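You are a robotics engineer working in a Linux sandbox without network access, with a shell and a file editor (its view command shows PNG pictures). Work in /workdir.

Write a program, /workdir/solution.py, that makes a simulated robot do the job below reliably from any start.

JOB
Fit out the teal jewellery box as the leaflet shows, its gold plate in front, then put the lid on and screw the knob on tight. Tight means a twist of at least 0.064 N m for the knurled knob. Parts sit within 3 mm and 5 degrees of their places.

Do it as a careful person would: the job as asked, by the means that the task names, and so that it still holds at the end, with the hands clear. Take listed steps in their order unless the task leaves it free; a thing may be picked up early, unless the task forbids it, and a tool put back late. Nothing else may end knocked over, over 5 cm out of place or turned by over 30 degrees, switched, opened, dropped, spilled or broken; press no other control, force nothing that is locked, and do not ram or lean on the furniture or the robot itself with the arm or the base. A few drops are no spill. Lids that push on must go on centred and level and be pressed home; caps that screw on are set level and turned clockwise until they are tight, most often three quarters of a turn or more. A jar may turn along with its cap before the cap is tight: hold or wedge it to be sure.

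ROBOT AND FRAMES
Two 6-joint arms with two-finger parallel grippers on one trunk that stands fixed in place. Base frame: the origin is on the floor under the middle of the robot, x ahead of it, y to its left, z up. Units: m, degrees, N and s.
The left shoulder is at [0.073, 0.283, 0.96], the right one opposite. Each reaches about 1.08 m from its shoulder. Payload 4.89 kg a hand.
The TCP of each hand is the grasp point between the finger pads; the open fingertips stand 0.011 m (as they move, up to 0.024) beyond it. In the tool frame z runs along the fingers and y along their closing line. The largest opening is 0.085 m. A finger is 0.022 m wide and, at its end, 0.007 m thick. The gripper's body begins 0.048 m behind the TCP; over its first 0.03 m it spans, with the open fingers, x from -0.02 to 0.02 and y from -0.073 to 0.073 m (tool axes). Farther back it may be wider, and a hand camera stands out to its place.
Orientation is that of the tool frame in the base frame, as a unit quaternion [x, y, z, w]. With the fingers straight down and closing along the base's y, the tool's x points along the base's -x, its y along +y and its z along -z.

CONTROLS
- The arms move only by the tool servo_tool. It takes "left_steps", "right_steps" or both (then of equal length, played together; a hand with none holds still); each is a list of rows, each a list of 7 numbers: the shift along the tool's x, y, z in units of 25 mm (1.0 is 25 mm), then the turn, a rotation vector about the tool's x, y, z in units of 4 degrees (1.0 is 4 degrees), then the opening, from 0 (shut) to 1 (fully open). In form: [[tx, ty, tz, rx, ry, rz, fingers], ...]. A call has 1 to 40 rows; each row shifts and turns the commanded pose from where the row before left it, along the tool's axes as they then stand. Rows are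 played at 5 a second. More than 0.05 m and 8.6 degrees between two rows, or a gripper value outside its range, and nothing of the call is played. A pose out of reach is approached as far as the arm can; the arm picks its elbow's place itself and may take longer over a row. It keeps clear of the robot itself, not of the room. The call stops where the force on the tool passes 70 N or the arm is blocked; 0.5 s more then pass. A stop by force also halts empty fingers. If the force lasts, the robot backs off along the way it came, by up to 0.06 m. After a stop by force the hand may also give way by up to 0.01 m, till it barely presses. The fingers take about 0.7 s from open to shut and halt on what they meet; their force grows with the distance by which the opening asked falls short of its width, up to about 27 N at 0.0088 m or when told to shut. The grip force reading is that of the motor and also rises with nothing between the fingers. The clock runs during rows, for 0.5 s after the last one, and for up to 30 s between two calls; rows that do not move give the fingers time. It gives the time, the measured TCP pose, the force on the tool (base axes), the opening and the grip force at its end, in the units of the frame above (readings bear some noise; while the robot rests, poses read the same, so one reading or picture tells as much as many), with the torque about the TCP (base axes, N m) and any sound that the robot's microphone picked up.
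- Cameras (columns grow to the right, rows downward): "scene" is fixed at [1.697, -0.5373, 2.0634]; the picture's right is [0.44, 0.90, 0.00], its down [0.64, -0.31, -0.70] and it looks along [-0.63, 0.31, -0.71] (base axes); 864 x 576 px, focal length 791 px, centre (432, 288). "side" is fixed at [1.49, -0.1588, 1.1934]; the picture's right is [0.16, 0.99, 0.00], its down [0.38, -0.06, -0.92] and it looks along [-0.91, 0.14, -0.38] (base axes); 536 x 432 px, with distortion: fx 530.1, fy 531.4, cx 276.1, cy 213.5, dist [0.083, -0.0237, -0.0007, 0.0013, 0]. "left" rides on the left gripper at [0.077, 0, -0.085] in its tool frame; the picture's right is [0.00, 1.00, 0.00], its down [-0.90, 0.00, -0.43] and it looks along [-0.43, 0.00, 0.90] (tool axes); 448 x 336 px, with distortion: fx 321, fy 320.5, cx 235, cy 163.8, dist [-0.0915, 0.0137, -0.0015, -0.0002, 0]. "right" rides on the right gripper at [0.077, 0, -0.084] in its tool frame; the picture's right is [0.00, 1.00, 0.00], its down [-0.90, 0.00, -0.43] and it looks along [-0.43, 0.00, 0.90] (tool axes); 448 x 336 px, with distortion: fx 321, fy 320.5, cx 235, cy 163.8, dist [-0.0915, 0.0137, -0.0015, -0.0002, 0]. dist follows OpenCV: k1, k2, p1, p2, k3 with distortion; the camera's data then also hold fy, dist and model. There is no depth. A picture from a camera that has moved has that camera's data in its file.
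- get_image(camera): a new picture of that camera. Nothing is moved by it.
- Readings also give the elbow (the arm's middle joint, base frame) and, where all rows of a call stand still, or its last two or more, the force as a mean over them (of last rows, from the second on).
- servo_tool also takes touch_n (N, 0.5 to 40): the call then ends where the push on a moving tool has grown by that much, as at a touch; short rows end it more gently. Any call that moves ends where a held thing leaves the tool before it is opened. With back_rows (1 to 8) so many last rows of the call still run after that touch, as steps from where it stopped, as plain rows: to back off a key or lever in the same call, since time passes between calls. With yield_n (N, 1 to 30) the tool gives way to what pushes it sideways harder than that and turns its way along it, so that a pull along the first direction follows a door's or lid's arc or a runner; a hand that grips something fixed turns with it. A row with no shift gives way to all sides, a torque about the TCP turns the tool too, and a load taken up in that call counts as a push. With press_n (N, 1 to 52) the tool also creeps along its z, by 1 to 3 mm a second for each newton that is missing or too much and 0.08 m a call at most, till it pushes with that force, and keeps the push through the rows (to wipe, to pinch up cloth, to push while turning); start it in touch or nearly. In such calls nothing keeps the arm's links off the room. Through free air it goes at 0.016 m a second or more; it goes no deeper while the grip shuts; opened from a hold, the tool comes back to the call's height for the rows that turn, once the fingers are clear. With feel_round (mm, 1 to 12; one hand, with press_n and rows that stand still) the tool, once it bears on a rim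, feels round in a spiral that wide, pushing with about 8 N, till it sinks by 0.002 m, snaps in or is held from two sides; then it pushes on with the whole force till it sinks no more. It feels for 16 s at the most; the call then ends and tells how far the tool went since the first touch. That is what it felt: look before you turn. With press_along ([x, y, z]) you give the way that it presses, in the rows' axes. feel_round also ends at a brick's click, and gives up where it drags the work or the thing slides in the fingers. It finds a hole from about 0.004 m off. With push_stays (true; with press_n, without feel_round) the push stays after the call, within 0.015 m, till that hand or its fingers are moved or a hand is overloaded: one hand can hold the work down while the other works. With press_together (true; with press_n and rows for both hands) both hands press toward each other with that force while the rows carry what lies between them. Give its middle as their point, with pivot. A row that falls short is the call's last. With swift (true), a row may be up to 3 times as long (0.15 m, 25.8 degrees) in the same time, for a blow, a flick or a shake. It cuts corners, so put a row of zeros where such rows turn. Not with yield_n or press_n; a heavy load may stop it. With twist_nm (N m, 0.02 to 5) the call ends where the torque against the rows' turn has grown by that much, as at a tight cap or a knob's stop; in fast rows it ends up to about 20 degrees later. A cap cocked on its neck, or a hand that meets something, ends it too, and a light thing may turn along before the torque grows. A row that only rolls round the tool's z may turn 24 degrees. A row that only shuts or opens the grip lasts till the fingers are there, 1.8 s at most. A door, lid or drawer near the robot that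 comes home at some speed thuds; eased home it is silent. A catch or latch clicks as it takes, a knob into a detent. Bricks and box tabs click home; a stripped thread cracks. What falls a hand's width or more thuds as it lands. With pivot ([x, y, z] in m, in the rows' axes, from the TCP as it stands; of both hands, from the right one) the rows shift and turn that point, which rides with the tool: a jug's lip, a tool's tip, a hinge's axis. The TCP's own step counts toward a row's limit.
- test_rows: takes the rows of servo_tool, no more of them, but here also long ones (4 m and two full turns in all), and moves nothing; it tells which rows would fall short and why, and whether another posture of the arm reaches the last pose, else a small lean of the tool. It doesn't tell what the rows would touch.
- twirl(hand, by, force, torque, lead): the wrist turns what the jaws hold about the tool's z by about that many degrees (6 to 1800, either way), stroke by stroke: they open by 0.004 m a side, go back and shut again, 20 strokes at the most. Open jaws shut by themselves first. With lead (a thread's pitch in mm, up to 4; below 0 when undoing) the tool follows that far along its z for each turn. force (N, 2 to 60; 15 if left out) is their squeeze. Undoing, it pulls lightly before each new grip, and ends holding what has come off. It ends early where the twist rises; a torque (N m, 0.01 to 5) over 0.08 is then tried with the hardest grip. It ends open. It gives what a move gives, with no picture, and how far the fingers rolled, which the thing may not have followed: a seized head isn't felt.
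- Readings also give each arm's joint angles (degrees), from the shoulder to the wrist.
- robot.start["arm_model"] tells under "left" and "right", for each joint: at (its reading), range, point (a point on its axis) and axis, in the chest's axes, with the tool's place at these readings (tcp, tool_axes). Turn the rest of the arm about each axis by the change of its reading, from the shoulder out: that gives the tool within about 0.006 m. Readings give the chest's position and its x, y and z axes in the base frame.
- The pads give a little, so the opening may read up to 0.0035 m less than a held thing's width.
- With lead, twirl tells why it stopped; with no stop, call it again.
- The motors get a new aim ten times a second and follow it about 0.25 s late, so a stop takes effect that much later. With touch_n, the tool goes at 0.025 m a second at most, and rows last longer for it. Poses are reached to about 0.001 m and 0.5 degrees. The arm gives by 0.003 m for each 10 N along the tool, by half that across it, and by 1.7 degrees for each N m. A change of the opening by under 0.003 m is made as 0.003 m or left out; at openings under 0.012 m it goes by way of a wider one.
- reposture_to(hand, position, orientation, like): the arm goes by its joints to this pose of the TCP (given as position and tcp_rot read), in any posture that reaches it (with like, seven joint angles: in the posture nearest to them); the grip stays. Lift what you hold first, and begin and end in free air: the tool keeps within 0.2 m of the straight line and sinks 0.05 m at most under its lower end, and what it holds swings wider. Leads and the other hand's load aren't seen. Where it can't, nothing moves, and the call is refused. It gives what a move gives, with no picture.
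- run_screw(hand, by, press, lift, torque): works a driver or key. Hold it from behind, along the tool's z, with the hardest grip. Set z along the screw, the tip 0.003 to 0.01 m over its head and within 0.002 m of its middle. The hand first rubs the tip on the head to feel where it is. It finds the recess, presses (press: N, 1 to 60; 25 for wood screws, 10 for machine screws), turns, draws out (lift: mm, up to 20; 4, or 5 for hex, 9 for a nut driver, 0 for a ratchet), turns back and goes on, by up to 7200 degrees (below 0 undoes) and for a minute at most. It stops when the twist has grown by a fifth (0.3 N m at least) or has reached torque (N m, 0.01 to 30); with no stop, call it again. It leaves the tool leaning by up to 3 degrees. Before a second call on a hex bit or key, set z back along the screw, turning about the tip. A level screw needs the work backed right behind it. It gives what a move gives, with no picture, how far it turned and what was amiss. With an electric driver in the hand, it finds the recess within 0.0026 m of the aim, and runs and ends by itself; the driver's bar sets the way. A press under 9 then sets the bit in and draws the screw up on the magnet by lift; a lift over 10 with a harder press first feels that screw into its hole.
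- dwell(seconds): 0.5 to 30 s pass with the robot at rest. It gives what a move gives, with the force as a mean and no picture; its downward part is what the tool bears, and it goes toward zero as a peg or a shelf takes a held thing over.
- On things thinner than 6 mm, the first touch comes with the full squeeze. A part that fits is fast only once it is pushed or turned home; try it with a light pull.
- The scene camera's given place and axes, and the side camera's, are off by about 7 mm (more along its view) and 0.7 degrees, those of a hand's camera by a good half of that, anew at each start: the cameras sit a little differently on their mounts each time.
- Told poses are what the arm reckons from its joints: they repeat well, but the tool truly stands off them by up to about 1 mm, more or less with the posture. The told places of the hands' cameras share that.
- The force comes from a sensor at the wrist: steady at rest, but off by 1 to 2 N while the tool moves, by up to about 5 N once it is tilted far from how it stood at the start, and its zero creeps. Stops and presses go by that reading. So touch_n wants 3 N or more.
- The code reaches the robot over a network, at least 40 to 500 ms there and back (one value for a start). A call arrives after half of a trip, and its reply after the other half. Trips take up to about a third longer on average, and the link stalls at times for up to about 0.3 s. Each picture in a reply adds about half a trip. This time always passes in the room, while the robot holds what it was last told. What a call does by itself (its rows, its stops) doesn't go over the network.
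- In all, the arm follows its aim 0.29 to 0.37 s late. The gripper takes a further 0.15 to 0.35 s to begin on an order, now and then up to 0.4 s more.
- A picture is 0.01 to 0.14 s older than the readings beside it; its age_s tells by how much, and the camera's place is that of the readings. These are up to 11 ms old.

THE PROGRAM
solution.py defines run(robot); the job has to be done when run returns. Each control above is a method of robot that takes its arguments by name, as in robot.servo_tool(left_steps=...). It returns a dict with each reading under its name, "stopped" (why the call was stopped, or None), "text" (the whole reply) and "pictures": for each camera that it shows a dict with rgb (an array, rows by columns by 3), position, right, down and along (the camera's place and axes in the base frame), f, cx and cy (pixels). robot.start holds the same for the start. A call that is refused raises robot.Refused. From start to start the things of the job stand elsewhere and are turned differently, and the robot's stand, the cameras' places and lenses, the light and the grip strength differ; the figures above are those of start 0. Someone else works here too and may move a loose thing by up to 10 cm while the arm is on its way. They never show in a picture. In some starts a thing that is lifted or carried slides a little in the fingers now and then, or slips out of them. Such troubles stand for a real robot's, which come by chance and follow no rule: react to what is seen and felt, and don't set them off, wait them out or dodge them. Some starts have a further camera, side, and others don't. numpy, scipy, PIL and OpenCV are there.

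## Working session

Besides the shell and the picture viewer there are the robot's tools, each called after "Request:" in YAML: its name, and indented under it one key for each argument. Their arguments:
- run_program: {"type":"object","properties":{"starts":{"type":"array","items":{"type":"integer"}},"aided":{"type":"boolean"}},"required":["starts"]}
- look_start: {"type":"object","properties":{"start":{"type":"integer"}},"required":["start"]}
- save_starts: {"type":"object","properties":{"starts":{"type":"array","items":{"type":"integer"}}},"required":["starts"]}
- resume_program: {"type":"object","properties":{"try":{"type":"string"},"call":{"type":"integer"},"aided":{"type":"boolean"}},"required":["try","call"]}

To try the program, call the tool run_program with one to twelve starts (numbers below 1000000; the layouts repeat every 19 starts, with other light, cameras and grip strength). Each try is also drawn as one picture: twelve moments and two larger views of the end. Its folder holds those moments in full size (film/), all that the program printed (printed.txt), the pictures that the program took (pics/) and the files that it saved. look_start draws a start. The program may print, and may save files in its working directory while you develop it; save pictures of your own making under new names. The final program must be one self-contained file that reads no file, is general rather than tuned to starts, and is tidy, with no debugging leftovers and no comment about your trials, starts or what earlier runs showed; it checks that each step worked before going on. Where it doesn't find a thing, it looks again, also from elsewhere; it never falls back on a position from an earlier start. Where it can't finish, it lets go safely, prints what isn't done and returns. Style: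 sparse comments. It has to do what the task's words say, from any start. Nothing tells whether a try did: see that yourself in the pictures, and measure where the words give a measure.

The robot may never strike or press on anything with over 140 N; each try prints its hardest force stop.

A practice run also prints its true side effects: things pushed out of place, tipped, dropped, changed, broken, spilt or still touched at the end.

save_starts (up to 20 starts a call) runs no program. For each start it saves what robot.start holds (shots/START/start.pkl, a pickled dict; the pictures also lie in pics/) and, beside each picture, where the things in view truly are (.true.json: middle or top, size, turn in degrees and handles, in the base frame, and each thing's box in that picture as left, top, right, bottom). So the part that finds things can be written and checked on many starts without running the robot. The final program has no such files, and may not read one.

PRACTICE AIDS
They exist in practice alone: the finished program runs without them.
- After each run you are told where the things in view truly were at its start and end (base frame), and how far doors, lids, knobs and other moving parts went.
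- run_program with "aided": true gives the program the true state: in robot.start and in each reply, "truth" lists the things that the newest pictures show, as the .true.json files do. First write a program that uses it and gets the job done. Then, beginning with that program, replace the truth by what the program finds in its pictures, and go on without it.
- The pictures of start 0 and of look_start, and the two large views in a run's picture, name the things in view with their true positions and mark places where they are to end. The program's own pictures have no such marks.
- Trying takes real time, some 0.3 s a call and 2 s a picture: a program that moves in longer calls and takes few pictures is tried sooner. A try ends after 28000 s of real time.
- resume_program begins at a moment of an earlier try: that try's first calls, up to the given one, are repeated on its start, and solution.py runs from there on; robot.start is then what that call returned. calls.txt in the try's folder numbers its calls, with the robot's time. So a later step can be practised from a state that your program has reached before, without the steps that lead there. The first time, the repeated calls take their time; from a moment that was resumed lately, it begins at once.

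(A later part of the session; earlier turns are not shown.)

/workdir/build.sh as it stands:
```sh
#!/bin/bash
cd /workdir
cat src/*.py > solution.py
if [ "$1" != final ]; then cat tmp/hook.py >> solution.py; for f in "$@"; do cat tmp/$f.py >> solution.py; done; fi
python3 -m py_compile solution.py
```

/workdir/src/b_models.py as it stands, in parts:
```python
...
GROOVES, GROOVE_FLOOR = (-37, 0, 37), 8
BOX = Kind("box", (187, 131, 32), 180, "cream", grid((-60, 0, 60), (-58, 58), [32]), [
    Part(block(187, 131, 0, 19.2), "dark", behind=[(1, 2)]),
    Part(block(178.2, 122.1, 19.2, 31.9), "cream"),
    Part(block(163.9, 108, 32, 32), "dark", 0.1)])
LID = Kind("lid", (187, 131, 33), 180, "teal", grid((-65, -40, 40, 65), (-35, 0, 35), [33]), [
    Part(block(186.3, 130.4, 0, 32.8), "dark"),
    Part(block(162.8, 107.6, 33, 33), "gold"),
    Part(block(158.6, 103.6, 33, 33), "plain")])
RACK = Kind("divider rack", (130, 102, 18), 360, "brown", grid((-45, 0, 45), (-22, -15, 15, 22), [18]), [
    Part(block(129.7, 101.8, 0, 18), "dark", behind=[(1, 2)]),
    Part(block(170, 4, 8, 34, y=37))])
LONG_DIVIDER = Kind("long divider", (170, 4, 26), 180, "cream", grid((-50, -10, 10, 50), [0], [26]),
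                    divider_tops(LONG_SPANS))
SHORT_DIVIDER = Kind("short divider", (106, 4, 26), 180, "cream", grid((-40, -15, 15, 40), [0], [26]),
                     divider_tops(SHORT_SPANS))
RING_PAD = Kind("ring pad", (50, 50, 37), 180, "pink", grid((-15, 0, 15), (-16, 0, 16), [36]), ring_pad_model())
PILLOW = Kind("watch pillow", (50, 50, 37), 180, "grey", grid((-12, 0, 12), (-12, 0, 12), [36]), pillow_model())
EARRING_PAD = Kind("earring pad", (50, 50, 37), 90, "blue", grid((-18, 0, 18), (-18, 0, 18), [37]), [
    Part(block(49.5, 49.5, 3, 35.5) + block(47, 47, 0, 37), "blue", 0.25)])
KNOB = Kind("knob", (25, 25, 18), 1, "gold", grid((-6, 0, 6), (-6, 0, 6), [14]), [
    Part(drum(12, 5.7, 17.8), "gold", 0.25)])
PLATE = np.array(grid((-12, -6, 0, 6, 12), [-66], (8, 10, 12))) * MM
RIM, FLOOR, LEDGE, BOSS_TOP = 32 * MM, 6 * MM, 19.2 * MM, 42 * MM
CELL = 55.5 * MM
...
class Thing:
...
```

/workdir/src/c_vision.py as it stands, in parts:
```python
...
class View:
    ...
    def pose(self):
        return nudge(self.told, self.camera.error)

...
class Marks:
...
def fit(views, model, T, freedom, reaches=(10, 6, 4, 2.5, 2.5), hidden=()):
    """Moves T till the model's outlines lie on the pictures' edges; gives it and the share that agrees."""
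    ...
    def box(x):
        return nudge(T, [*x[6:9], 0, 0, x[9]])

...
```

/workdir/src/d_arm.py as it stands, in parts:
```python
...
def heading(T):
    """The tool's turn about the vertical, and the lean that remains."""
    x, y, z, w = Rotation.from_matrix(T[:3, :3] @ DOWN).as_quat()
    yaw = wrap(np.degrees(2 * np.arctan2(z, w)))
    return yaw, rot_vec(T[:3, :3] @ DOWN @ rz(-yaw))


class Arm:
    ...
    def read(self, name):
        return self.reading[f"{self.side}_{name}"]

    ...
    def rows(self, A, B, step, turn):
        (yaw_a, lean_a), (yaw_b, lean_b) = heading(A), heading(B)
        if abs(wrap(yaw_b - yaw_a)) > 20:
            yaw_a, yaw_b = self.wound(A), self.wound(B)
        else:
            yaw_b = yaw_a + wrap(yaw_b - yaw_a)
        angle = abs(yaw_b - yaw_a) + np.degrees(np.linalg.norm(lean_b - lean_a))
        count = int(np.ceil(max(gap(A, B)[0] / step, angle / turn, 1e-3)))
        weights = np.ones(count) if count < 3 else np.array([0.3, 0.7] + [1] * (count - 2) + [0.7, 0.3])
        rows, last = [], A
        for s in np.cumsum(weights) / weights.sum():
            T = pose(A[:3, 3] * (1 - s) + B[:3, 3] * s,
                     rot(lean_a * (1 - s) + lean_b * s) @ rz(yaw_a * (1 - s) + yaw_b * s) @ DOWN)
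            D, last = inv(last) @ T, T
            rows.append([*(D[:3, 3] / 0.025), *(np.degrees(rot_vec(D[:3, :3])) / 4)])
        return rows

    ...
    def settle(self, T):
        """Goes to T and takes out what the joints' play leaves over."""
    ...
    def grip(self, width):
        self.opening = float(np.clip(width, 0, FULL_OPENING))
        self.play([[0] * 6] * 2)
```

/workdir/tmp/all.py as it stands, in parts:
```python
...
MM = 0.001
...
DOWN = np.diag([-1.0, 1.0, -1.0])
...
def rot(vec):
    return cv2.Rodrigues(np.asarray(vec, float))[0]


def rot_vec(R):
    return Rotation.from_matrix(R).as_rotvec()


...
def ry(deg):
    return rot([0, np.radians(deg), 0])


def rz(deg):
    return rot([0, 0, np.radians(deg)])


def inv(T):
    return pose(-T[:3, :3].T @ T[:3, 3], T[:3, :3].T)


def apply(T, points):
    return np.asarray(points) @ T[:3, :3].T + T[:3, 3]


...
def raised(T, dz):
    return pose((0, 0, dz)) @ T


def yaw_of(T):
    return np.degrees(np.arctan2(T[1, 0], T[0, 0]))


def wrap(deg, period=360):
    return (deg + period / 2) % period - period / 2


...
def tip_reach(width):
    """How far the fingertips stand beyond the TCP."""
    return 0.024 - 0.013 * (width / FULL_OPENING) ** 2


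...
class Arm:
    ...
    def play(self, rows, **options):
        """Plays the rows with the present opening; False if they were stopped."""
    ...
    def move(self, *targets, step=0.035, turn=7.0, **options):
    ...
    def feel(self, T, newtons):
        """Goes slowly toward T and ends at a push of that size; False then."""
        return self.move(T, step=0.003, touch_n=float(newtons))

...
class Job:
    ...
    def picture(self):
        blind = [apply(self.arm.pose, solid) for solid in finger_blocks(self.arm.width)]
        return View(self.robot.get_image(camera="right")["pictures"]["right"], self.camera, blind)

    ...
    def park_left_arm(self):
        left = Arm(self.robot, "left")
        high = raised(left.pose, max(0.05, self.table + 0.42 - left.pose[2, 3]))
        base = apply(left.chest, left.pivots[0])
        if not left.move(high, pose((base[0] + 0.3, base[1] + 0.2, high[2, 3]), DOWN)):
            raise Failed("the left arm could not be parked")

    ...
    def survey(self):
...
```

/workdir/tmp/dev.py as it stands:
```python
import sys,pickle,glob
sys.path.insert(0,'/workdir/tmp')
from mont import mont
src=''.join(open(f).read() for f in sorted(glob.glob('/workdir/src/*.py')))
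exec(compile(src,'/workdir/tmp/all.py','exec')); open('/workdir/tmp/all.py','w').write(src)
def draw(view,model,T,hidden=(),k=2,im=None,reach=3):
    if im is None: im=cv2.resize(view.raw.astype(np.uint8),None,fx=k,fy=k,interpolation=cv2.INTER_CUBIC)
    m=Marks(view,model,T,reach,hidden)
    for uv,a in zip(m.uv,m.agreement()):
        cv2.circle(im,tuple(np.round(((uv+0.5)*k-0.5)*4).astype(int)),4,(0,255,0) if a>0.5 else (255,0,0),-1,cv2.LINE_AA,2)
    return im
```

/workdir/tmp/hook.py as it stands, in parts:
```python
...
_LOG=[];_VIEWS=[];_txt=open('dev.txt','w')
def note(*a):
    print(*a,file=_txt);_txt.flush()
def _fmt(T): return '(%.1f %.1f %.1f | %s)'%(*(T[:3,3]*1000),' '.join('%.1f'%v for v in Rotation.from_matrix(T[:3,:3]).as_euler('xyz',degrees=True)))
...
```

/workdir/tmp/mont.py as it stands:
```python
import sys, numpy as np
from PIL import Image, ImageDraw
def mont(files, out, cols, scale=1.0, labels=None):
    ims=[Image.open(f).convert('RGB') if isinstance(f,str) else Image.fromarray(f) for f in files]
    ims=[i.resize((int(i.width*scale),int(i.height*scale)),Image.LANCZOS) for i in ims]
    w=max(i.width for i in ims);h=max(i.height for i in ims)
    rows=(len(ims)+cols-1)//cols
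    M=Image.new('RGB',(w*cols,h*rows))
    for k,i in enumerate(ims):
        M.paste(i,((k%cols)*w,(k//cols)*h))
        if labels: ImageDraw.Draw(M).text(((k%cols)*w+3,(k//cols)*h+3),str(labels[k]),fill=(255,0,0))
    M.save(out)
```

```bash
cd /workdir && for s in 0 13 9; do grep -v '^#' runs/006_start$s/dev.txt; done; grep '^#' runs/006_start0/dev.txt | head -30 | cut -c1-250
```

```text
lid [0.66]
divider rack [1.]
ring pad [0.96 0.91]
watch pillow [0.98 0.42 0.37 0.34 0.25 0.1 ]
earring pad [0.97]
knob [0.92 0.47]
cam [1.6 0.3 5.2 2.2 5.8 6.3] vote 1.0
box (633.9 67.5 739.3 | 0.0 0.0 0.7)
lid (926.5 112.1 739.4 | 0.0 0.0 -0.4)
divider rack (431.8 154.5 739.9 | 0.0 0.0 16.1)
ring pad (369.4 -14.2 739.3 | 0.0 0.0 -157.4)
ring pad (923.1 -21.6 739.1 | 0.0 0.0 0.5)
watch pillow (776.7 -76.5 739.7 | 0.0 0.0 -49.9)
earring pad (564.6 -103.2 739.3 | 0.0 0.0 107.2)
knob (674.2 -81.1 739.9 | 0.0 0.0 39.1)
cpu 9.619301737
lid [0.84]
divider rack [0.99]
ring pad [0.96 0.95]
watch pillow [0.99 0.44 0.41 0.26]
earring pad [0.97]
knob [0.91 0.53]
cam [ 1.9  3.2 -1.2 -4.3 -4.8 -4. ] vote 1.0
box (679.5 133.2 738.1 | 0.0 0.0 1.0)
lid (943.6 175.4 738.4 | 0.0 0.0 83.4)
divider rack (456.2 184.1 738.4 | 0.0 0.0 -2.1)
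ring pad (378.2 -16.1 738.1 | 0.0 0.0 131.4)
ring pad (858.4 10.4 738.0 | 0.0 0.0 179.9)
watch pillow (733.3 257.8 738.3 | 0.0 0.0 -166.9)
earring pad (480.3 76.8 739.0 | 0.0 0.0 22.3)
knob (779.8 -3.8 738.6 | 0.0 0.0 45.7)
cpu 8.910191639
lid [0.76]
divider rack [0.99]
ring pad [0.91 0.88]
watch pillow [0.99]
earring pad [0.99]
knob [0.75 0.4 ]
cam [-2.  -0.9 14.  -1.5 -0.2 -2.1] vote 1.0
box (673.3 152.2 738.7 | 0.0 0.0 7.4)
lid (909.7 129.1 738.6 | 0.0 0.0 163.0)
divider rack (428.8 154.7 738.6 | 0.0 0.0 -14.5)
ring pad (428.9 279.0 737.9 | 0.0 0.0 43.8)
ring pad (813.9 -22.8 737.8 | 0.0 0.0 -94.9)
watch pillow (1005.4 -30.8 738.8 | 0.0 0.0 6.7)
earring pad (524.2 -22.2 738.7 | 0.0 0.0 127.9)
knob (645.9 -63.2 738.7 | 0.0 0.0 74.5)
cpu 7.908239138
#1 t=4.3 l servo n=18  [0.3598, 0.62, 1.1596] F [0.5, -0.6, 0.1] M [0.1, 0.07, -0.01] w 0.0852 0.1 
#2 t=6.9 r servo n=9  [0.3613, -0.1162, 1.0765] F [0.1, 0.6, 1.4] M [-0.06, -0.02, 0.01] w 0.0852 0.1 
#3 pic right
#4 t=9.9 r servo n=9  [0.3608, 0.0842, 1.0761] F [-0.1, -0.4, 0.8] M [0.08, -0.04, -0.01] w 0.0852 0.1 
#5 pic right
#6 t=13.0 r servo n=10  [0.5909, 0.104, 1.0761] F [-0.6, 0.1, 0.9] M [-0.01, -0.11, 0.0] w 0.0852 0.0 
#7 pic right
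#8 t=16.1 r servo n=10  [0.5909, -0.1158, 1.0762] F [-0.4, 0.8, 1.3] M [-0.09, -0.07, 0.02] w 0.0852 0.0 
#9 pic right
#10 t=19.0 r servo n=9  [0.7843, -0.1266, 1.07] F [-0.1, 0.5, 0.7] M [-0.06, -0.03, 0.01] w 0.0852 0.1 
#11 pic right
#12 t=22.0 r servo n=9  [0.7398, 0.0571, 1.0504] F [0.0, -0.4, -0.6] M [0.08, -0.03, 0.0] w 0.0852 0.0 
#13 pic right
#14 t=26.6 r servo n=12  [0.6097, 0.084, 0.9179] F [0.0, -0.1, 0.1] M [0.03, 0.0, 0.01] w 0.0852 0.1 
#15 pic right
#16 t=30.8 r servo n=15  [0.5706, 0.0401, 0.8821] F [-0.9, 0.0, -2.0] M [0.04, -0.21, 0.0] w 0.0852 0.1 
#17 pic right
#18 t=35.4 r servo n=17  [0.6352, 0.0326, 0.8953] F [-0.7, 0.0, 0.6] M [0.0, -0.1, -0.01] w 0.0852 0.0 
#19 pic right
#20 t=37.7 r servo n=6  [0.6342, 0.039, 0.9314] F [0.7, -0.1, -0.2] M [0.0, 0.1, -0.02] w 0.0852 0.0 
#21 pic right
#22 t=41.8 r servo n=15  [0.6644, 0.0533, 0.9183] F [-0.9, 0.0, -0.2] M [-0.01, -0.13, 0.0] w 0.0852 0.0 
#23 pic right
```

```bash
cd /workdir && cat > tmp/x_touch.py <<'E'
def _dev(robot):
    job=Job(robot);job.park_left_arm();job.survey();arm=job.arm
    def probe(name,p,w,yaw,top=0.06,low=-0.01):
        arm.move(raised(arm.aim,max(0,0.87-arm.aim[2,3])))
        arm.opening=w
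        T=pose((p[0],p[1],job.table+top+tip_reach(w)),rz(yaw)@DOWN)
        arm.move(pose((p[0],p[1],0.87),T[:3,:3]),T)
        ok=arm.feel(raised(T,low-top),4)
        note(name,'w',arm.width,'free' if ok else 'touch','z-table %.1f'%((arm.pose[2,3]-job.table)*1000),'F',arm.force)
        arm.play([[0]*6]*3)
        note('   later z-table %.1f'%((arm.pose[2,3]-job.table)*1000),'F',arm.force)
        arm.aim=arm.pose
        arm.move(raised(arm.aim,0.01))
        note('   up 10: z-table %.1f'%((arm.pose[2,3]-job.table)*1000),'F',arm.force)
    for w in (0.085,0.07,0.056,0.04,0.025,0.013,0):
        probe('table',(0.6,-0.22),w,30,0.008)
    B=job.box.pose
    probe('floor',B[:3,3],0,30,0.016)
    probe('rim',apply(B,[0,-0.058,0]),0,yaw_of(B),0.04)
    L=job.things[1].pose
    for t in job.things:
        if t.kind in (PILLOW,EARRING_PAD,KNOB) or (t.kind is RING_PAD and t.pose[0,3]<0.6):
            probe(t.kind.name,t.pose[:3,3],0,30,t.kind.size[2]+0.008)
    note('table',job.table)
E
./build.sh x_touch
```

```text
(no output)
```

Request:
run_program:
  starts: [0]

```text
start 0: the program ran to its end; ended at 181 s after 88 calls; force stops 0; side effects: none; picture: runs/007_start0/film.png
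truly, at the start (base frame, m): teal jewellery box middle [0.633, 0.068, 0.756], turned 1.0 degrees; long divider middle [0.421, 0.19, 0.761], turned 16.0 degrees; short divider middle [0.441, 0.119, 0.761], turned 16.0 degrees; short divider middle [0.431, 0.155, 0.761], turned 16.0 degrees; ring pad middle [0.369, -0.014, 0.758], turned 22.0 degrees; ring pad middle [0.923, -0.021, 0.758], turned -179.0 degrees; watch pillow middle [0.776, -0.076, 0.758], turned 130.0 degrees; earring pad middle [0.563, -0.103, 0.758], turned -163.0 degrees; teal box lid middle [0.926, 0.112, 0.763], turned 0.0 degrees; knurled knob middle [0.673, -0.081, 0.749], turned 37.0 degrees; leaflet middle [0.631, 0.36, 0.873], turned 4.0 degrees; divider rack middle [0.431, 0.155, 0.749], turned 16.0 degrees
truly, at the end (base frame, m): teal jewellery box middle [0.633, 0.068, 0.756], turned 1.0 degrees; long divider middle [0.421, 0.19, 0.761], turned 16.0 degrees; short divider middle [0.441, 0.119, 0.761], turned 16.0 degrees; short divider middle [0.431, 0.155, 0.761], turned 16.0 degrees; ring pad middle [0.369, -0.014, 0.758], turned 22.0 degrees; ring pad middle [0.923, -0.021, 0.758], turned -179.0 degrees; watch pillow middle [0.776, -0.076, 0.758], turned 130.0 degrees; earring pad middle [0.563, -0.103, 0.758], turned -163.0 degrees; teal box lid middle [0.926, 0.112, 0.763], turned 0.0 degrees; knurled knob middle [0.673, -0.081, 0.749], turned 37.0 degrees; divider rack middle [0.431, 0.155, 0.749], turned 16.0 degrees; leaflet middle [0.631, 0.36, 0.873], turned 4.0 degrees
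```

```bash
cd /workdir && grep -v '^#' runs/007_start0/dev.txt; grep '^#' runs/007_start0/dev.txt | sed -n 25,30p | cut -c1-400
```

```text
table w 0.0852 touch z-table 5.1 F [ 0.1 -0.5  0.2]
   later z-table 5.2 F [-0.4 -0.6 -0.2]
   up 10: z-table 14.6 F [ 0.3 -0.6 -0.6]
table w 0.0705 free z-table 4.7 F [-0.3 -0.6  0.4]
   later z-table 4.8 F [-0.4 -0.7  0.7]
   up 10: z-table 15.1 F [ 0.3 -0.6 -0.4]
table w 0.0564 free z-table 8.2 F [-0.3  0.2  0.3]
   later z-table 8.3 F [0.  0.4 0. ]
   up 10: z-table 18.3 F [ 0.3 -0.3 -0.5]
table w 0.0405 free z-table 11.0 F [-0.3 -0.7  0.4]
   later z-table 11.1 F [-0.2 -0.4  0.4]
   up 10: z-table 20.6 F [-0.1 -0.6 -1.2]
table w 0.0252 free z-table 11.9 F [-0.1 -0.5 -0.5]
   later z-table 12.0 F [ 0.2 -0.4 -0.5]
   up 10: z-table 22.6 F [-0.5  0.1 -0.9]
table w 0.0132 free z-table 13.5 F [-0.4  0.1  0.3]
   later z-table 13.5 F [-0.1  0.1  0.1]
   up 10: z-table 23.7 F [ 0.2 -0.1 -1.2]
table w 0.0 free z-table 13.4 F [ 0.2  0.3 -0.5]
   later z-table 13.5 F [ 0.2  0.4 -0.7]
   up 10: z-table 24.0 F [ 0.3 -0.6 -0.7]
floor w 0.0 touch z-table 29.3 F [-0.4 -0.6  1.2]
   later z-table 29.3 F [-0.1 -0.2  0.4]
   up 10: z-table 38.7 F [-0.2  0.1 -0.5]
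rim w 0.0 touch z-table 56.1 F [0.2 0.2 0.2]
   later z-table 56.2 F [-0.2 -0.1  0. ]
   up 10: z-table 66.0 F [-0.2 -0.2 -0.6]
ring pad w 0.0 touch z-table 61.2 F [ 0.2 -0.4 -0.3]
   later z-table 61.3 F [-0.1 -0.1  0. ]
   up 10: z-table 71.1 F [ 0.  -0.1 -0.6]
watch pillow w 0.0 touch z-table 60.7 F [0.4 0.  0.6]
   later z-table 60.7 F [ 0.4  0.1 -0.2]
   up 10: z-table 70.3 F [ 0.  -0.4 -0.4]
earring pad w 0.0 touch z-table 61.2 F [-0.4 -0.5  3. ]
   later z-table 61.2 F [ 0.5 -0.4 -0.1]
   up 10: z-table 71.2 F [ 0.  -0.4 -0.1]
knob w 0.0 touch z-table 42.3 F [0.1 0.1 0.7]
   later z-table 42.3 F [-0.1  0.   0.6]
   up 10: z-table 51.8 F [-0.5 -0.1 -0.7]
table 0.7395415345277692
cpu 10.451881407
#25 t=58.6 r servo n=28  [0.6001, -0.2192, 0.7572] F [0.0, 0.3, 0.2] M [-0.03, 0.0, 0.02] w 0.0852 0.0 
#26 t=61.0 r servo n=10 {'touch_n': 4.0} [0.6003, -0.2192, 0.7446] F [0.1, -0.5, 0.2] M [0.1, 0.02, 0.0] w 0.0852 0.5 stopped in row 8 (right hand): the force on the tool changed by as much as was asked; the commanded pose now lies on the row's line, as far along as the tool got
#27 t=62.4 r servo n=3  [0.6003, -0.2192, 0.7447] F [-0.4, -0.6, -0.2] M [0.1, -0.02, 0.02] w 0.0852 0.5 
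#28 t=63.6 r servo n=2  [0.5999, -0.2191, 0.7541] F [0.3, -0.6, -0.6] M [0.09, 0.04, -0.01] w 0.0852 0.0 
#29 t=65.8 r servo n=7  [0.5989, -0.2192, 0.8701] F [0.5, -0.2, -0.5] M [0.03, 0.07, -0.01] w 0.0852 0.1 
#30 t=68.2 r servo n=8  [0.5994, -0.2206, 0.7623] F [-0.1, -0.3, -0.3] M [0.04, 0.0, 0.01] w 0.0705 0.0 
```

```bash
cd /workdir && python3 - <<'E'
import re
p='src/b_models.py';s=open(p).read()
s=s.replace("RIM, FLOOR, LEDGE, BOSS_TOP = 32 * MM, 6 * MM, 19.2 * MM, 42 * MM","RIM, FLOOR, LEDGE, BOSS_TOP = 32 * MM, 5 * MM, 19.2 * MM, 42 * MM")
open(p,'w').write(s)
p='src/d_arm.py';s=open(p).read()
s=s.replace('''    return yaw, rot_vec(T[:3, :3] @ DOWN @ rz(-yaw))''','''    return yaw, rot_vec(rz(-yaw) @ T[:3, :3] @ DOWN)''')
s=s.replace('''                     rot(lean_a * (1 - s) + lean_b * s) @ rz(yaw_a * (1 - s) + yaw_b * s) @ DOWN)''','''                     rz(yaw_a * (1 - s) + yaw_b * s) @ rot(lean_a * (1 - s) + lean_b * s) @ DOWN)''')
open(p,'w').write(s)
E
cat > tmp/x_first.py <<'E'
HOLDS={LONG_DIVIDER:(4,16,13,12),SHORT_DIVIDER:(4,16,13,-17),RING_PAD:(49.5,64,24,0),PILLOW:(50,64,21,0),EARRING_PAD:(49.5,64,24,0),LID:(24,40,35.5,0),KNOB:(24,40,4,0)}
def grip_pose(kind,turn,lean=0):
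    width,opening,low,offset=np.array(HOLDS[kind])*MM
    R=ry(lean)@DOWN
    side=1 if lean<0 else -1
    corner=np.array([-offset-side*np.interp(abs(lean),(0,20),(0.011,0.003)),0,low])
    return pose(R=rz(turn))@pose(corner-R@[side*0.011,0,tip_reach(width)],R)
def _truth(robot):
    for t in _LOG[-1][2].get('truth',[]):
        note('      T',{k:v for k,v in t.items() if k not in('box','boxes','size')})
def _dev(robot):
    job=Job(robot);job.park_left_arm();job.survey();arm=job.arm
    def high(T,z=0.87): return raised(T,max(0,z-T[2,3]))
    for w in (0.085,0.07,0.056,0.04,0.025):
        arm.opening=w
        T=pose((0.48,0.02,job.table+0.004+tip_reach(w)),rz(90)@DOWN)
        arm.move(raised(arm.aim,0.005),raised(T,0.0) if w<0.085 else high(T),T)
        arm.feel(raised(T,-0.012),4)
        note('table w',arm.width,'%.1f'%((arm.pose[2,3]-job.table)*1000),'%.1f'%(tip_reach(w)*1000))
    box=job.box
    get=lambda k:[t for t in job.things if t.kind is k]
    rack=get(RACK)[0]
    rings=sorted(get(RING_PAD),key=lambda t:t.pose[0,3])
    def seat(x,y,z,yaw=0): return pose((x,y,z),rz(yaw))
    def div(kind,i): return Thing(kind,rack.pose@pose(np.array([0,GROOVES[i],GROOVE_FLOOR])*MM))
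    steps=[(div(LONG_DIVIDER,2),seat(0,0,FLOOR),0,0),(div(SHORT_DIVIDER,1),seat(-CELL/2,0,FLOOR,90),0,0),(div(SHORT_DIVIDER,0),seat(CELL/2,0,FLOOR,90),0,0),
      (rings[0],seat(-CELL,CELL/2,FLOOR),None,0),(get(PILLOW)[0],seat(0,-CELL/2,FLOOR),None,0),(get(EARRING_PAD)[0],seat(CELL,CELL/2,FLOOR),None,0)]
    placed=[]
    for thing,S,turn,lean in steps:
        kind=thing.kind;note('=====',kind.name,_fmt(thing.pose))
        if turn is None:
            turn=90 if kind is RING_PAD else 0
            if abs(wrap(yaw_of(thing.pose)+turn-45))>90: thing.pose=thing.pose@pose(R=rz(180))
        G=grip_pose(kind,turn,lean);w,op=np.array(HOLDS[kind][:2])*MM
        arm.move(high(arm.aim));arm.opening=op
        H=thing.pose@G@pose((0,0,-0.05))
        arm.move(high(H),H)
        v=job.picture()
        T,share=fit([v],kind.model,thing.pose,(0.003,0.003,0.0005,0,0,0.05))
        note('hover',_fmt(inv(thing.pose)@T),round(share,2));thing.pose=T
        arm.move(T@G@pose((0,0,-0.02)));ok=arm.feel(T@G,6);arm.settle(T@G)
        free=(0.003,0.001,0.003,0.01,0.05,0.02) if turn%180==0 else (0.001,0.003,0.003,0.05,0.01,0.02)
        def inhand(tag,E):
            v=job.picture();U,share=fit([v],kind.model,arm.pose@inv(E),free)
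            note(tag,_fmt(E@inv(arm.pose)@U),round(share,2),'w',arm.width);return v,U
        E=inv(T)@arm.pose
        inhand('open',E);arm.grip(0);inhand('shut',E)
        up=raised(arm.aim,0.065);arm.move(up);inhand('lifted',E)
        P=box.pose@S@E
        arm.move(raised(P,0.065),raised(P,0.035))
        v,U=inhand('over',E)
        B,share=fit([v],BOX.model,box.pose,(0.003,0.003,0,0,0,0.02),hidden=[apply(U,kind.corners)]+[t.solid for t in placed])
        note('box',_fmt(inv(box.pose)@B),round(share,2));box.pose=B
        P=box.pose@S@E
        arm.settle(raised(P,0.030))
        gapz=0 if w<0.01 else max(0,RIM+0.0015-FLOOR-HOLDS[kind][2]*MM)
        ok=arm.feel(raised(P,gapz-0.002*(w<0.01)),5)
        note('insert','free' if ok else 'touch',_fmt(inv(P)@arm.pose))
        inhand('in',E)
        arm.grip(w+0.008);arm.move(raised(arm.aim,0.05))
        v=job.picture();_truth(robot)
        thing.pose=box.pose@S
        U,share=fit([v],kind.model,thing.pose,(0.003,0.003,0.003,0.02,0.02,0.05));note('seated',_fmt(inv(thing.pose)@U),round(share,2))
        arm.opening=0
        top=pose(apply(thing.pose,[0,0,kind.size[2]+0.024]),arm.aim[:3,:3])
        arm.move(raised(top,0.02));arm.move(raised(top,0.008));arm.feel(raised(top,-0.004),8)
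        note('press %.1f'%((arm.pose[2,3]-top[2,3])*1000))
        if w>0.01: placed.append(thing)
    arm.move(high(arm.aim));job.picture()
E
./build.sh x_first
```

```text
(no output)
```

Request:
run_program:
  starts: [0]
  aided: true

```text
start 0: the program ran to its end; ended at 290 s after 189 calls; force stops 0; side effects: none; picture: runs/008_start0/film.png
truly, at the start (base frame, m): teal jewellery box middle [0.633, 0.068, 0.756], turned 1.0 degrees; long divider middle [0.421, 0.19, 0.761], turned 16.0 degrees; short divider middle [0.441, 0.119, 0.761], turned 16.0 degrees; short divider middle [0.431, 0.155, 0.761], turned 16.0 degrees; ring pad middle [0.369, -0.014, 0.758], turned 22.0 degrees; ring pad middle [0.923, -0.021, 0.758], turned -179.0 degrees; watch pillow middle [0.776, -0.076, 0.758], turned 130.0 degrees; earring pad middle [0.563, -0.103, 0.758], turned -163.0 degrees; teal box lid middle [0.926, 0.112, 0.763], turned 0.0 degrees; knurled knob middle [0.673, -0.081, 0.749], turned 37.0 degrees; leaflet middle [0.631, 0.36, 0.873], turned 4.0 degrees; divider rack middle [0.431, 0.155, 0.749], turned 16.0 degrees
truly, at the end (base frame, m): teal jewellery box middle [0.633, 0.067, 0.756], turned 1.0 degrees; long divider middle [0.633, 0.067, 0.758], turned 0.0 degrees; short divider middle [0.661, 0.067, 0.758], turned 92.0 degrees; short divider middle [0.605, 0.067, 0.758], turned 90.0 degrees; ring pad middle [0.578, 0.095, 0.763], turned 0.0 degrees; ring pad middle [0.923, -0.021, 0.758], turned -179.0 degrees; watch pillow middle [0.632, 0.04, 0.763], turned 0.0 degrees; earring pad middle [0.687, 0.095, 0.763], turned -179.0 degrees; teal box lid middle [0.926, 0.112, 0.763], turned 0.0 degrees;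 knurled knob middle [0.673, -0.081, 0.749], turned 37.0 degrees; leaflet middle [0.631, 0.36, 0.873], turned 4.0 degrees; divider rack middle [0.431, 0.155, 0.749], turned 16.0 degrees
```

```bash
cd /workdir && grep -v '^#' runs/008_start0/dev.txt | grep -v '^      T'; grep '^      T' runs/008_start0/dev.txt | tail -3 | cut -c1-400; ls runs/008_start0/pics | head -80 | tr '\n' ' '
```

```text
table w 0.0852 10.9 11.0
table w 0.0705 16.1 15.2
table w 0.0564 19.7 18.4
table w 0.0405 22.4 21.1
table w 0.0252 23.7 22.9
===== long divider (421.5 190.2 748.4 | 0.0 0.0 16.1)
hover (0.6 0.3 -0.0 | 0.0 0.0 -0.1) 0.81
open (0.2 0.1 0.6 | -0.0 -0.4 0.0) 0.94 w 0.0165
shut (0.2 -0.2 0.5 | 0.0 -0.5 -0.4) 0.92 w 0.0039
lifted (1.0 -0.3 -1.0 | 0.0 -2.3 -0.3) 0.64 w 0.0039
over (0.3 0.1 0.3 | -0.0 -0.5 -0.5) 0.25 w 0.0039
box (0.4 0.0 0.0 | 0.0 0.0 -0.0) 0.95
insert touch (0.5 -0.2 -0.8 | 0.1 -0.1 -0.0)
in (0.9 -0.1 -0.8 | 0.0 -2.2 -0.3) 0.72 w 0.0039
seated (0.2 -0.2 -0.7 | 0.0 -0.4 -0.4) 0.96
press -0.2
===== short divider (431.8 154.7 748.4 | 0.0 0.0 16.1)
hover (0.1 0.0 0.0 | 0.0 0.0 -0.2) 0.98
open (0.3 0.1 -0.6 | -0.0 -0.2 -0.0) 0.91 w 0.0159
shut (-0.5 0.2 1.2 | -0.0 -0.5 -0.0) 0.97 w 0.0039
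lifted (-0.3 0.1 -1.5 | -0.0 -1.1 0.0) 0.84 w 0.0039
over (-0.6 -0.8 -0.9 | 0.1 -0.9 -0.0) 0.37 w 0.0039
box (-0.6 -0.1 0.0 | 0.0 0.0 -0.2) 0.95
insert touch (-0.2 0.3 -26.0 | -0.1 -0.1 -0.1)
in (-0.6 -1.1 -0.5 | 0.2 -0.5 -0.2) 0.49 w 0.0039
seated (0.3 0.3 0.0 | -0.0 -0.1 -0.2) 1.0
press -0.1
===== short divider (442.1 119.1 748.4 | 0.0 0.0 16.1)
hover (-0.1 -0.2 0.0 | 0.0 0.0 -0.2) 0.99
open (-0.0 0.2 0.2 | -0.0 0.5 -0.1) 0.91 w 0.0159
shut (0.1 0.7 1.2 | -0.1 0.2 -0.3) 0.97 w 0.0039
lifted (0.3 0.6 -1.2 | -0.1 -0.8 -0.0) 0.8 w 0.0039
over (-0.5 -0.4 -0.4 | 0.1 -0.7 -0.1) 0.39 w 0.0039
box (0.2 0.2 0.0 | 0.0 0.0 0.0) 0.97
insert touch (0.4 0.2 -26.3 | 0.1 -0.2 0.2)
in (-0.0 -0.0 -0.0 | 0.0 -0.3 0.0) 0.45 w 0.0039
seated (-0.1 0.0 0.0 | 0.0 -0.1 0.2) 1.0
press 0.1
===== ring pad (369.5 -14.3 739.8 | 0.0 0.0 22.5)
hover (0.3 0.2 0.5 | 0.0 0.0 -0.3) 0.94
open (-0.4 -0.0 0.3 | 0.3 -0.1 0.1) 0.85 w 0.0639
shut (0.9 -0.5 0.3 | 0.6 0.1 0.1) 0.92 w 0.0501
lifted (1.0 0.1 0.1 | 0.8 0.0 -0.1) 0.92 w 0.0501
over (1.0 0.0 0.5 | -0.0 0.0 0.0) 0.92 w 0.0501
box (-0.3 -0.3 0.0 | 0.0 0.0 -0.0) 0.95
insert free (-0.4 0.1 -4.9 | 0.1 0.2 -0.1)
in (1.1 0.3 0.3 | 0.2 0.2 0.1) 0.48 w 0.0501
seated (0.9 0.2 1.8 | 0.2 0.2 -0.6) 0.66
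press -0.2
===== watch pillow (776.8 -76.5 740.2 | 0.0 0.0 130.4)
hover (0.3 -0.1 0.4 | 0.0 0.0 -0.2) 0.93
open (-0.2 0.2 0.6 | 0.1 0.7 -0.1) 0.9 w 0.0639
shut (-0.2 -0.5 0.7 | 0.2 1.9 -0.5) 0.85 w 0.0492
lifted (0.4 -0.9 0.2 | 0.1 1.5 0.0) 0.71 w 0.0492
over (1.8 0.2 -0.0 | 0.1 1.3 0.0) 0.31 w 0.0492
box (0.2 -0.1 0.0 | 0.0 0.0 -0.1) 0.95
insert free (0.4 0.4 -7.7 | -0.1 0.1 -0.0)
in (2.4 0.0 -0.4 | 0.0 0.6 0.1) 0.24 w 0.0492
seated (-5.7 0.3 9.0 | 0.4 -0.4 0.0) 0.61
press -0.8
===== earring pad (564.5 -103.2 740.4 | 0.0 0.0 17.1)
hover (-0.0 0.3 0.4 | 0.0 0.0 0.4) 0.97
open (-0.1 0.1 -0.4 | 0.1 0.5 -0.0) 0.88 w 0.0636
shut (-0.0 -0.3 -0.3 | 0.1 0.1 -0.1) 0.98 w 0.0501
lifted (0.3 -0.6 -0.7 | 0.0 0.1 0.1) 0.98 w 0.0501
over (-0.5 -0.1 -0.2 | 0.1 0.4 0.1) 0.98 w 0.0501
box (-0.1 0.1 0.0 | 0.0 0.0 0.2) 0.95
insert free (0.4 -0.1 -4.8 | 0.0 0.1 -0.4)
in (-0.9 -0.2 0.2 | 0.0 0.3 -0.1) 0.59 w 0.0501
seated (-1.2 -0.3 2.2 | 0.0 0.2 0.3) 0.71
press -0.3
cpu 11.905469056000001
      T {'name': 'knurled knob', 'centre': [0.673, -0.081, 0.749], 'yaw': 37.0, 'tilt': 0, 'foot_top_z': [0.74, 0.758]}
      T {'name': 'leaflet', 'centre': [0.631, 0.36, 0.873], 'yaw': 4.0, 'tilt': 0, 'foot_top_z': [0.74, 1.005]}
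      T {'name': 'divider rack', 'centre': [0.431, 0.155, 0.749], 'yaw': 16.0, 'tilt': 0, 'foot_top_z': [0.74, 0.758]}
000_left.json 000_left.png 000_right.json 000_right.png 000_scene.json 000_scene.png 000_side.json 000_side.png 004_right.json 004_right.png 006_right.json 006_right.png 009_right.json 009_right.png 011_right.json 011_right.png 014_right.json 014_right.png 016_right.json 016_right.png 019_right.json 019_right.png 021_right.json 021_right.png 024_right.json 024_right.png 026_right.json 026_right.png 029_right.json 029_right.png 046_right.json 046_right.png 053_right.json 053_right.png 055_right.json 055_right.png 058_right.json 058_right.png 060_right.json 060_right.png 066_right.json 066_right.png 070_right.json 070_right.png 078_right.json 078_right.png 084_right.json 084_right.png 086_right.json 086_right.png 088_right.json 088_right.png 091_right.json 091_right.png 095_right.json 095_right.png 099_right.json 099_right.png 106_right.json 106_right.png 113_right.json 113_right.png 115_right.json 115_right.png 117_right.json 117_right.png 120_right.json 120_right.png 125_right.json 125_right.png 129_right.json 129_right.png 136_right.json 136_right.png 142_right.json 142_right.png 145_right.json 145_right.png 147_right.json 147_right.png 
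```

View /workdir/runs/008_start0/film.png

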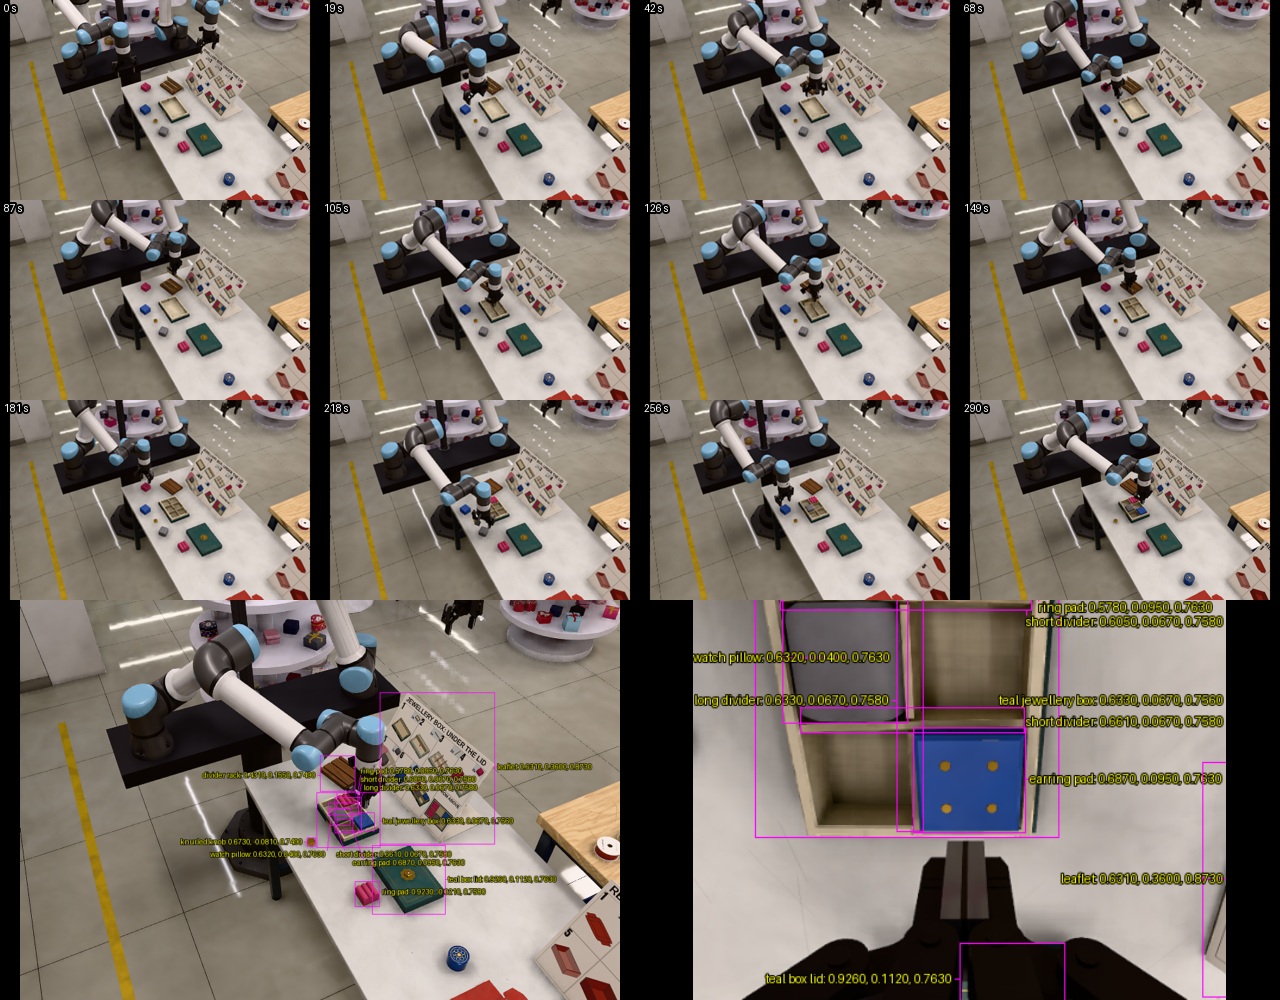

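```bash
cd /workdir && python3 - <<'E'
exec(open('tmp/dev.py').read())
fs=sorted(glob.glob('runs/008_start0/pics/*_right.png'))[12:]
print(len(fs))
sel=[fs[i] for i in (0,2,3,4,6, 7,9,10,11,13, 21,23,24,25,27, 28,30,31,32,34)]
mont(sel,'tmp/o.png',5,0.8)
E
```

```text
43
```

View /workdir/tmp/o.png

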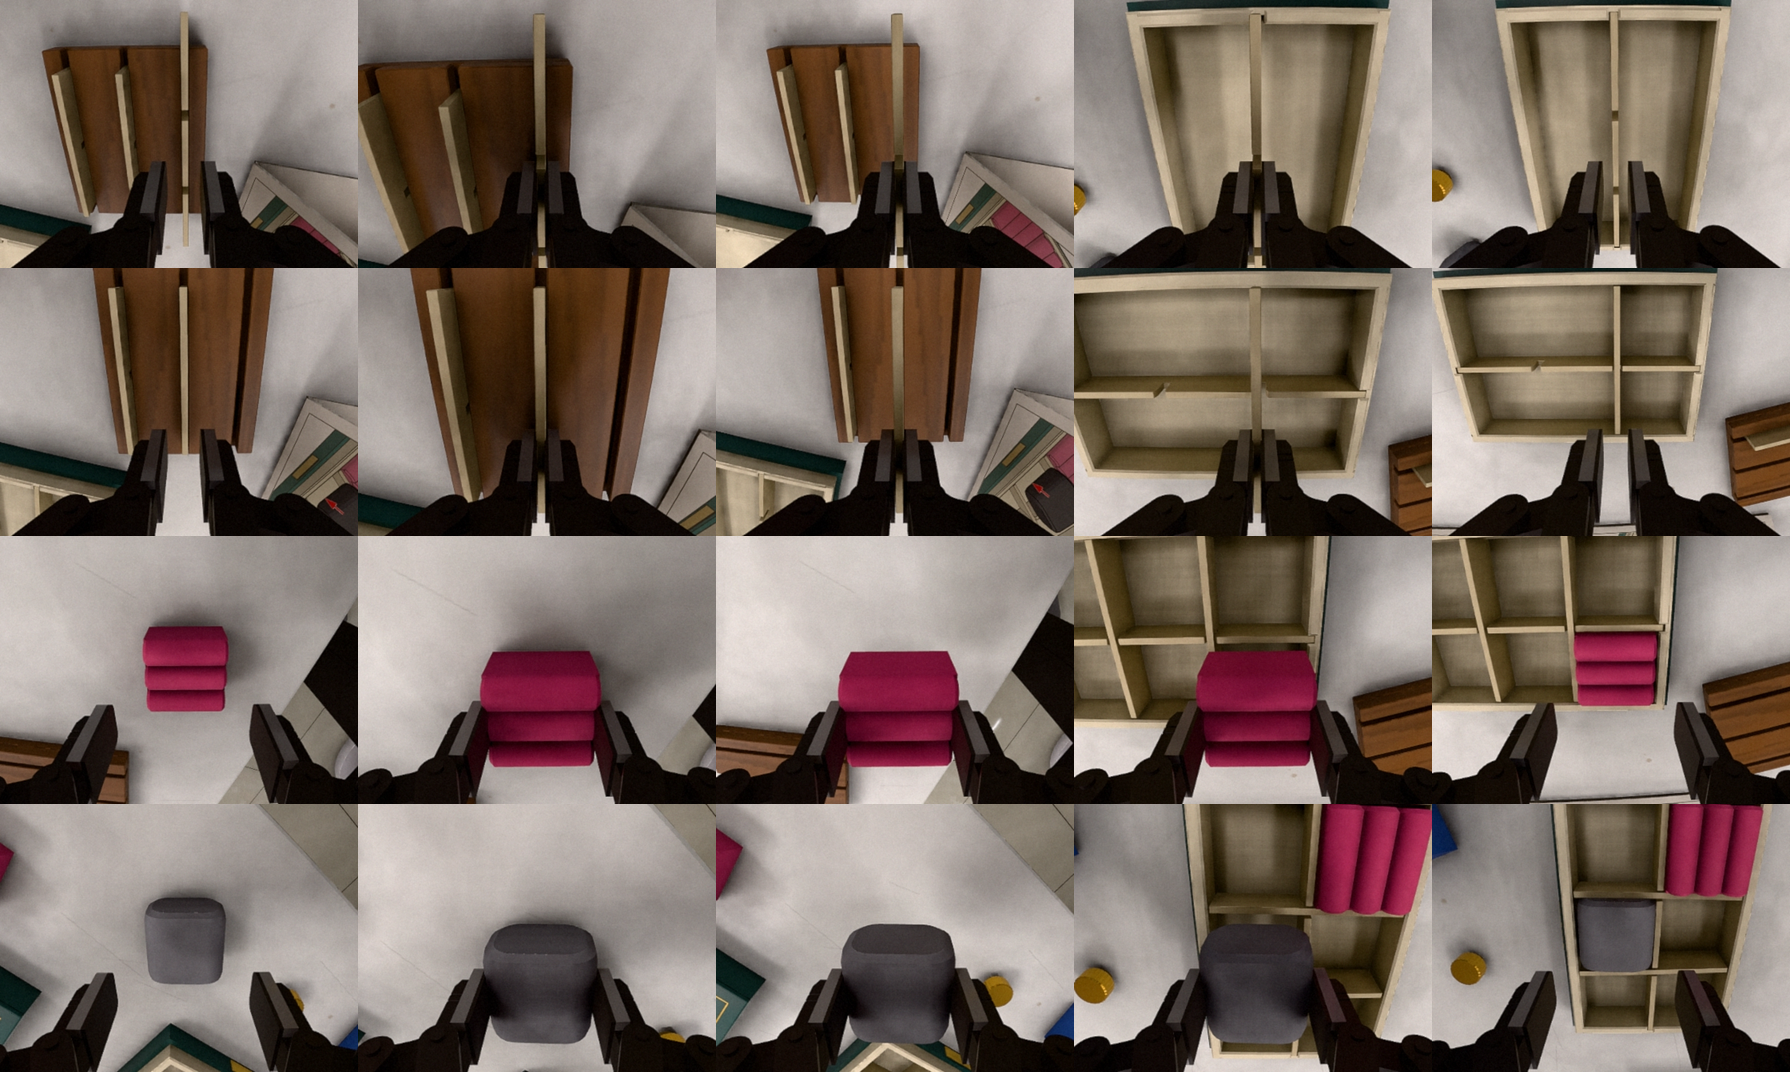

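```bash
cd /workdir && grep -v '^      T' runs/008_start0/dev.txt | awk '/===== long/,/===== ring/' | grep -v pic | cut -c1-190 | sed -n '12,60p'
```

```text
shut (0.2 -0.2 0.5 | 0.0 -0.5 -0.4) 0.92 w 0.0039
#45 t=87.5 r servo n=3  [0.4095, 0.1869, 0.8503] F [-0.6, -0.2, -0.7] M [0.03, -0.08, -0.01] w 0.0039 23.4 
lifted (1.0 -0.3 -1.0 | 0.0 -2.3 -0.3) 0.64 w 0.0039
#47 t=90.8 r servo n=11  [0.6197, 0.0649, 0.8162] F [-0.2, -0.2, -0.4] M [0.02, -0.03, 0.01] w 0.0039 23.7 
over (0.3 0.1 0.3 | -0.0 -0.5 -0.5) 0.25 w 0.0039
box (0.4 0.0 0.0 | 0.0 0.0 -0.0) 0.95
#49 t=92.4 r servo n=2  [0.6199, 0.0651, 0.8112] F [-0.2, -0.3, -0.4] M [0.05, -0.03, 0.01] w 0.0039 23.3 
#50 t=93.6 r servo n=2  [0.6214, 0.0681, 0.8114] F [-0.3, -0.4, 0.5] M [0.06, -0.05, 0.01] w 0.0039 23.2 
#51 t=94.8 r servo n=2  [0.6208, 0.0672, 0.8113] F [0.1, -0.6, -0.4] M [0.09, 0.0, 0.0] w 0.0039 23.4 
#52 t=98.5 r servo n=14 {'touch_n': 5.0} [0.6207, 0.0669, 0.7823] F [-0.1, -0.5, 1.0] M [0.05, -0.05, 0.01] w 0.0039 23.8 stopped in row 14 (right hand): the force on the tool changed by as 
insert touch (0.5 -0.2 -0.8 | 0.1 -0.1 -0.0)
in (0.9 -0.1 -0.8 | 0.0 -2.2 -0.3) 0.72 w 0.0039
#54 t=100.4 r servo n=2  [0.6207, 0.0669, 0.7823] F [0.2, -0.4, 0.3] M [0.06, 0.03, 0.02] w 0.012 0.1 
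#55 t=101.8 r servo n=3  [0.6211, 0.067, 0.8325] F [0.4, -0.3, -0.2] M [0.03, 0.04, 0.0] w 0.012 0.1 
seated (0.2 -0.2 -0.7 | 0.0 -0.4 -0.4) 0.96
#57 t=103.3 r servo n=2  [0.6347, 0.067, 0.8144] F [0.1, -0.2, -0.6] M [0.02, 0.0, 0.01] w 0.0 21.6 
#58 t=104.5 r servo n=2  [0.6344, 0.0672, 0.8028] F [0.1, 0.1, -0.3] M [-0.02, 0.01, 0.0] w 0.0 21.4 
#59 t=106.8 r servo n=7 {'touch_n': 8.0} [0.635, 0.0678, 0.7946] F [-0.3, 0.0, 0.6] M [0.0, -0.04, 0.01] w 0.0 17.2 stopped in row 7 (right hand): the force on the tool changed by as much as
press -0.2
===== short divider (431.8 154.7 748.4 | 0.0 0.0 16.1)
#60 t=108.8 r servo n=6  [0.6343, 0.0674, 0.8698] F [-0.2, 0.4, -0.4] M [-0.06, -0.04, -0.01] w 0.0 22.0 
#61 t=111.6 r servo n=10  [0.4479, 0.1593, 0.835] F [-0.4, -0.3, 0.1] M [0.05, -0.06, 0.01] w 0.0159 0.0 
hover (0.1 0.0 0.0 | 0.0 0.0 -0.2) 0.98
#63 t=113.1 r servo n=2  [0.448, 0.1594, 0.8046] F [0.0, -0.7, -0.2] M [0.11, 0.01, 0.02] w 0.0159 0.1 
#64 t=115.9 r servo n=10 {'touch_n': 6.0} [0.448, 0.1595, 0.7843] F [0.6, -0.4, -0.1] M [0.08, 0.09, 0.02] w 0.0159 0.1 
#65 t=117.1 r servo n=2  [0.448, 0.1595, 0.7844] F [0.4, -0.2, 0.0] M [0.05, 0.04, 0.02] w 0.0159 0.0 
#66 t=118.3 r servo n=2  [0.4482, 0.1595, 0.7856] F [0.0, -0.3, 0.1] M [0.07, 0.0, 0.0] w 0.0159 0.0 
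open (0.3 0.1 -0.6 | -0.0 -0.2 -0.0) 0.91 w 0.0159
#68 t=120.3 r servo n=2  [0.4491, 0.159, 0.7854] F [-0.2, 0.0, -0.4] M [0.01, -0.02, 0.0] w 0.0039 22.7 
shut (-0.5 0.2 1.2 | -0.0 -0.5 -0.0) 0.97 w 0.0039
#70 t=122.0 r servo n=3  [0.4484, 0.1589, 0.8503] F [0.1, 0.0, -0.7] M [0.01, 0.01, -0.01] w 0.0039 23.3 
lifted (-0.3 0.1 -1.5 | -0.0 -1.1 0.0) 0.84 w 0.0039
#72 t=126.1 r servo n=15  [0.6062, 0.0835, 0.8171] F [0.2, 0.1, 0.4] M [0.0, 0.03, 0.0] w 0.0039 23.8 
over (-0.6 -0.8 -0.9 | 0.1 -0.9 -0.0) 0.37 w 0.0039
box (-0.6 -0.1 0.0 | 0.0 0.0 -0.2) 0.95
#74 t=127.7 r servo n=2  [0.6063, 0.0835, 0.8119] F [-0.4, 0.1, -0.3] M [-0.01, -0.06, 0.02] w 0.0039 23.2 
#75 t=128.9 r servo n=2  [0.6055, 0.084, 0.8121] F [0.3, -0.2, -0.5] M [0.02, 0.02, 0.01] w 0.0039 22.6 
#76 t=130.6 r servo n=14 {'touch_n': 5.0} [0.6053, 0.0842, 0.8079] F [0.0, -0.4, 0.0] M [0.06, 0.0, 0.0] w 0.0039 23.3 stopped in row 5 (right hand): the force on the tool changed by as much
insert touch (-0.2 0.3 -26.0 | -0.1 -0.1 -0.1)
in (-0.6 -1.1 -0.5 | 0.2 -0.5 -0.2) 0.49 w 0.0039
#78 t=132.5 r servo n=2  [0.6052, 0.0842, 0.8082] F [0.2, -0.5, 0.2] M [0.07, 0.03, 0.0] w 0.012 0.0 
#79 t=134.0 r servo n=3  [0.6051, 0.0842, 0.8582] F [0.0, -0.1, -0.6] M [0.02, 0.0, -0.01] w 0.012 0.0 
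seated (0.3 0.3 0.0 | -0.0 -0.1 -0.2) 1.0
#81 t=135.7 r servo n=3  [0.6056, 0.067, 0.8156] F [0.1, -0.2, 0.3] M [0.02, 0.01, 0.01] w 0.0 21.9 
#82 t=136.9 r servo n=2  [0.6056, 0.0678, 0.8032] F [0.0, -0.2, -0.3] M [0.02, 0.0, 0.02] w 0.0 21.5 
#83 t=139.3 r servo n=8 {'touch_n': 8.0} [0.6059, 0.0679, 0.7947] F [-1.5, -1.7, 6.5] M [0.05, 0.02, -0.01] w 0.0 17.0 
press -0.1
===== short divider (442.1 119.1 748.4 | 0.0 0.0 16.1)
#84 t=141.3 r servo n=6  [0.6056, 0.0675, 0.8669] F [0.2, -0.1, -0.1] M [0.01, 0.02, -0.02] w 0.0 21.4 
```

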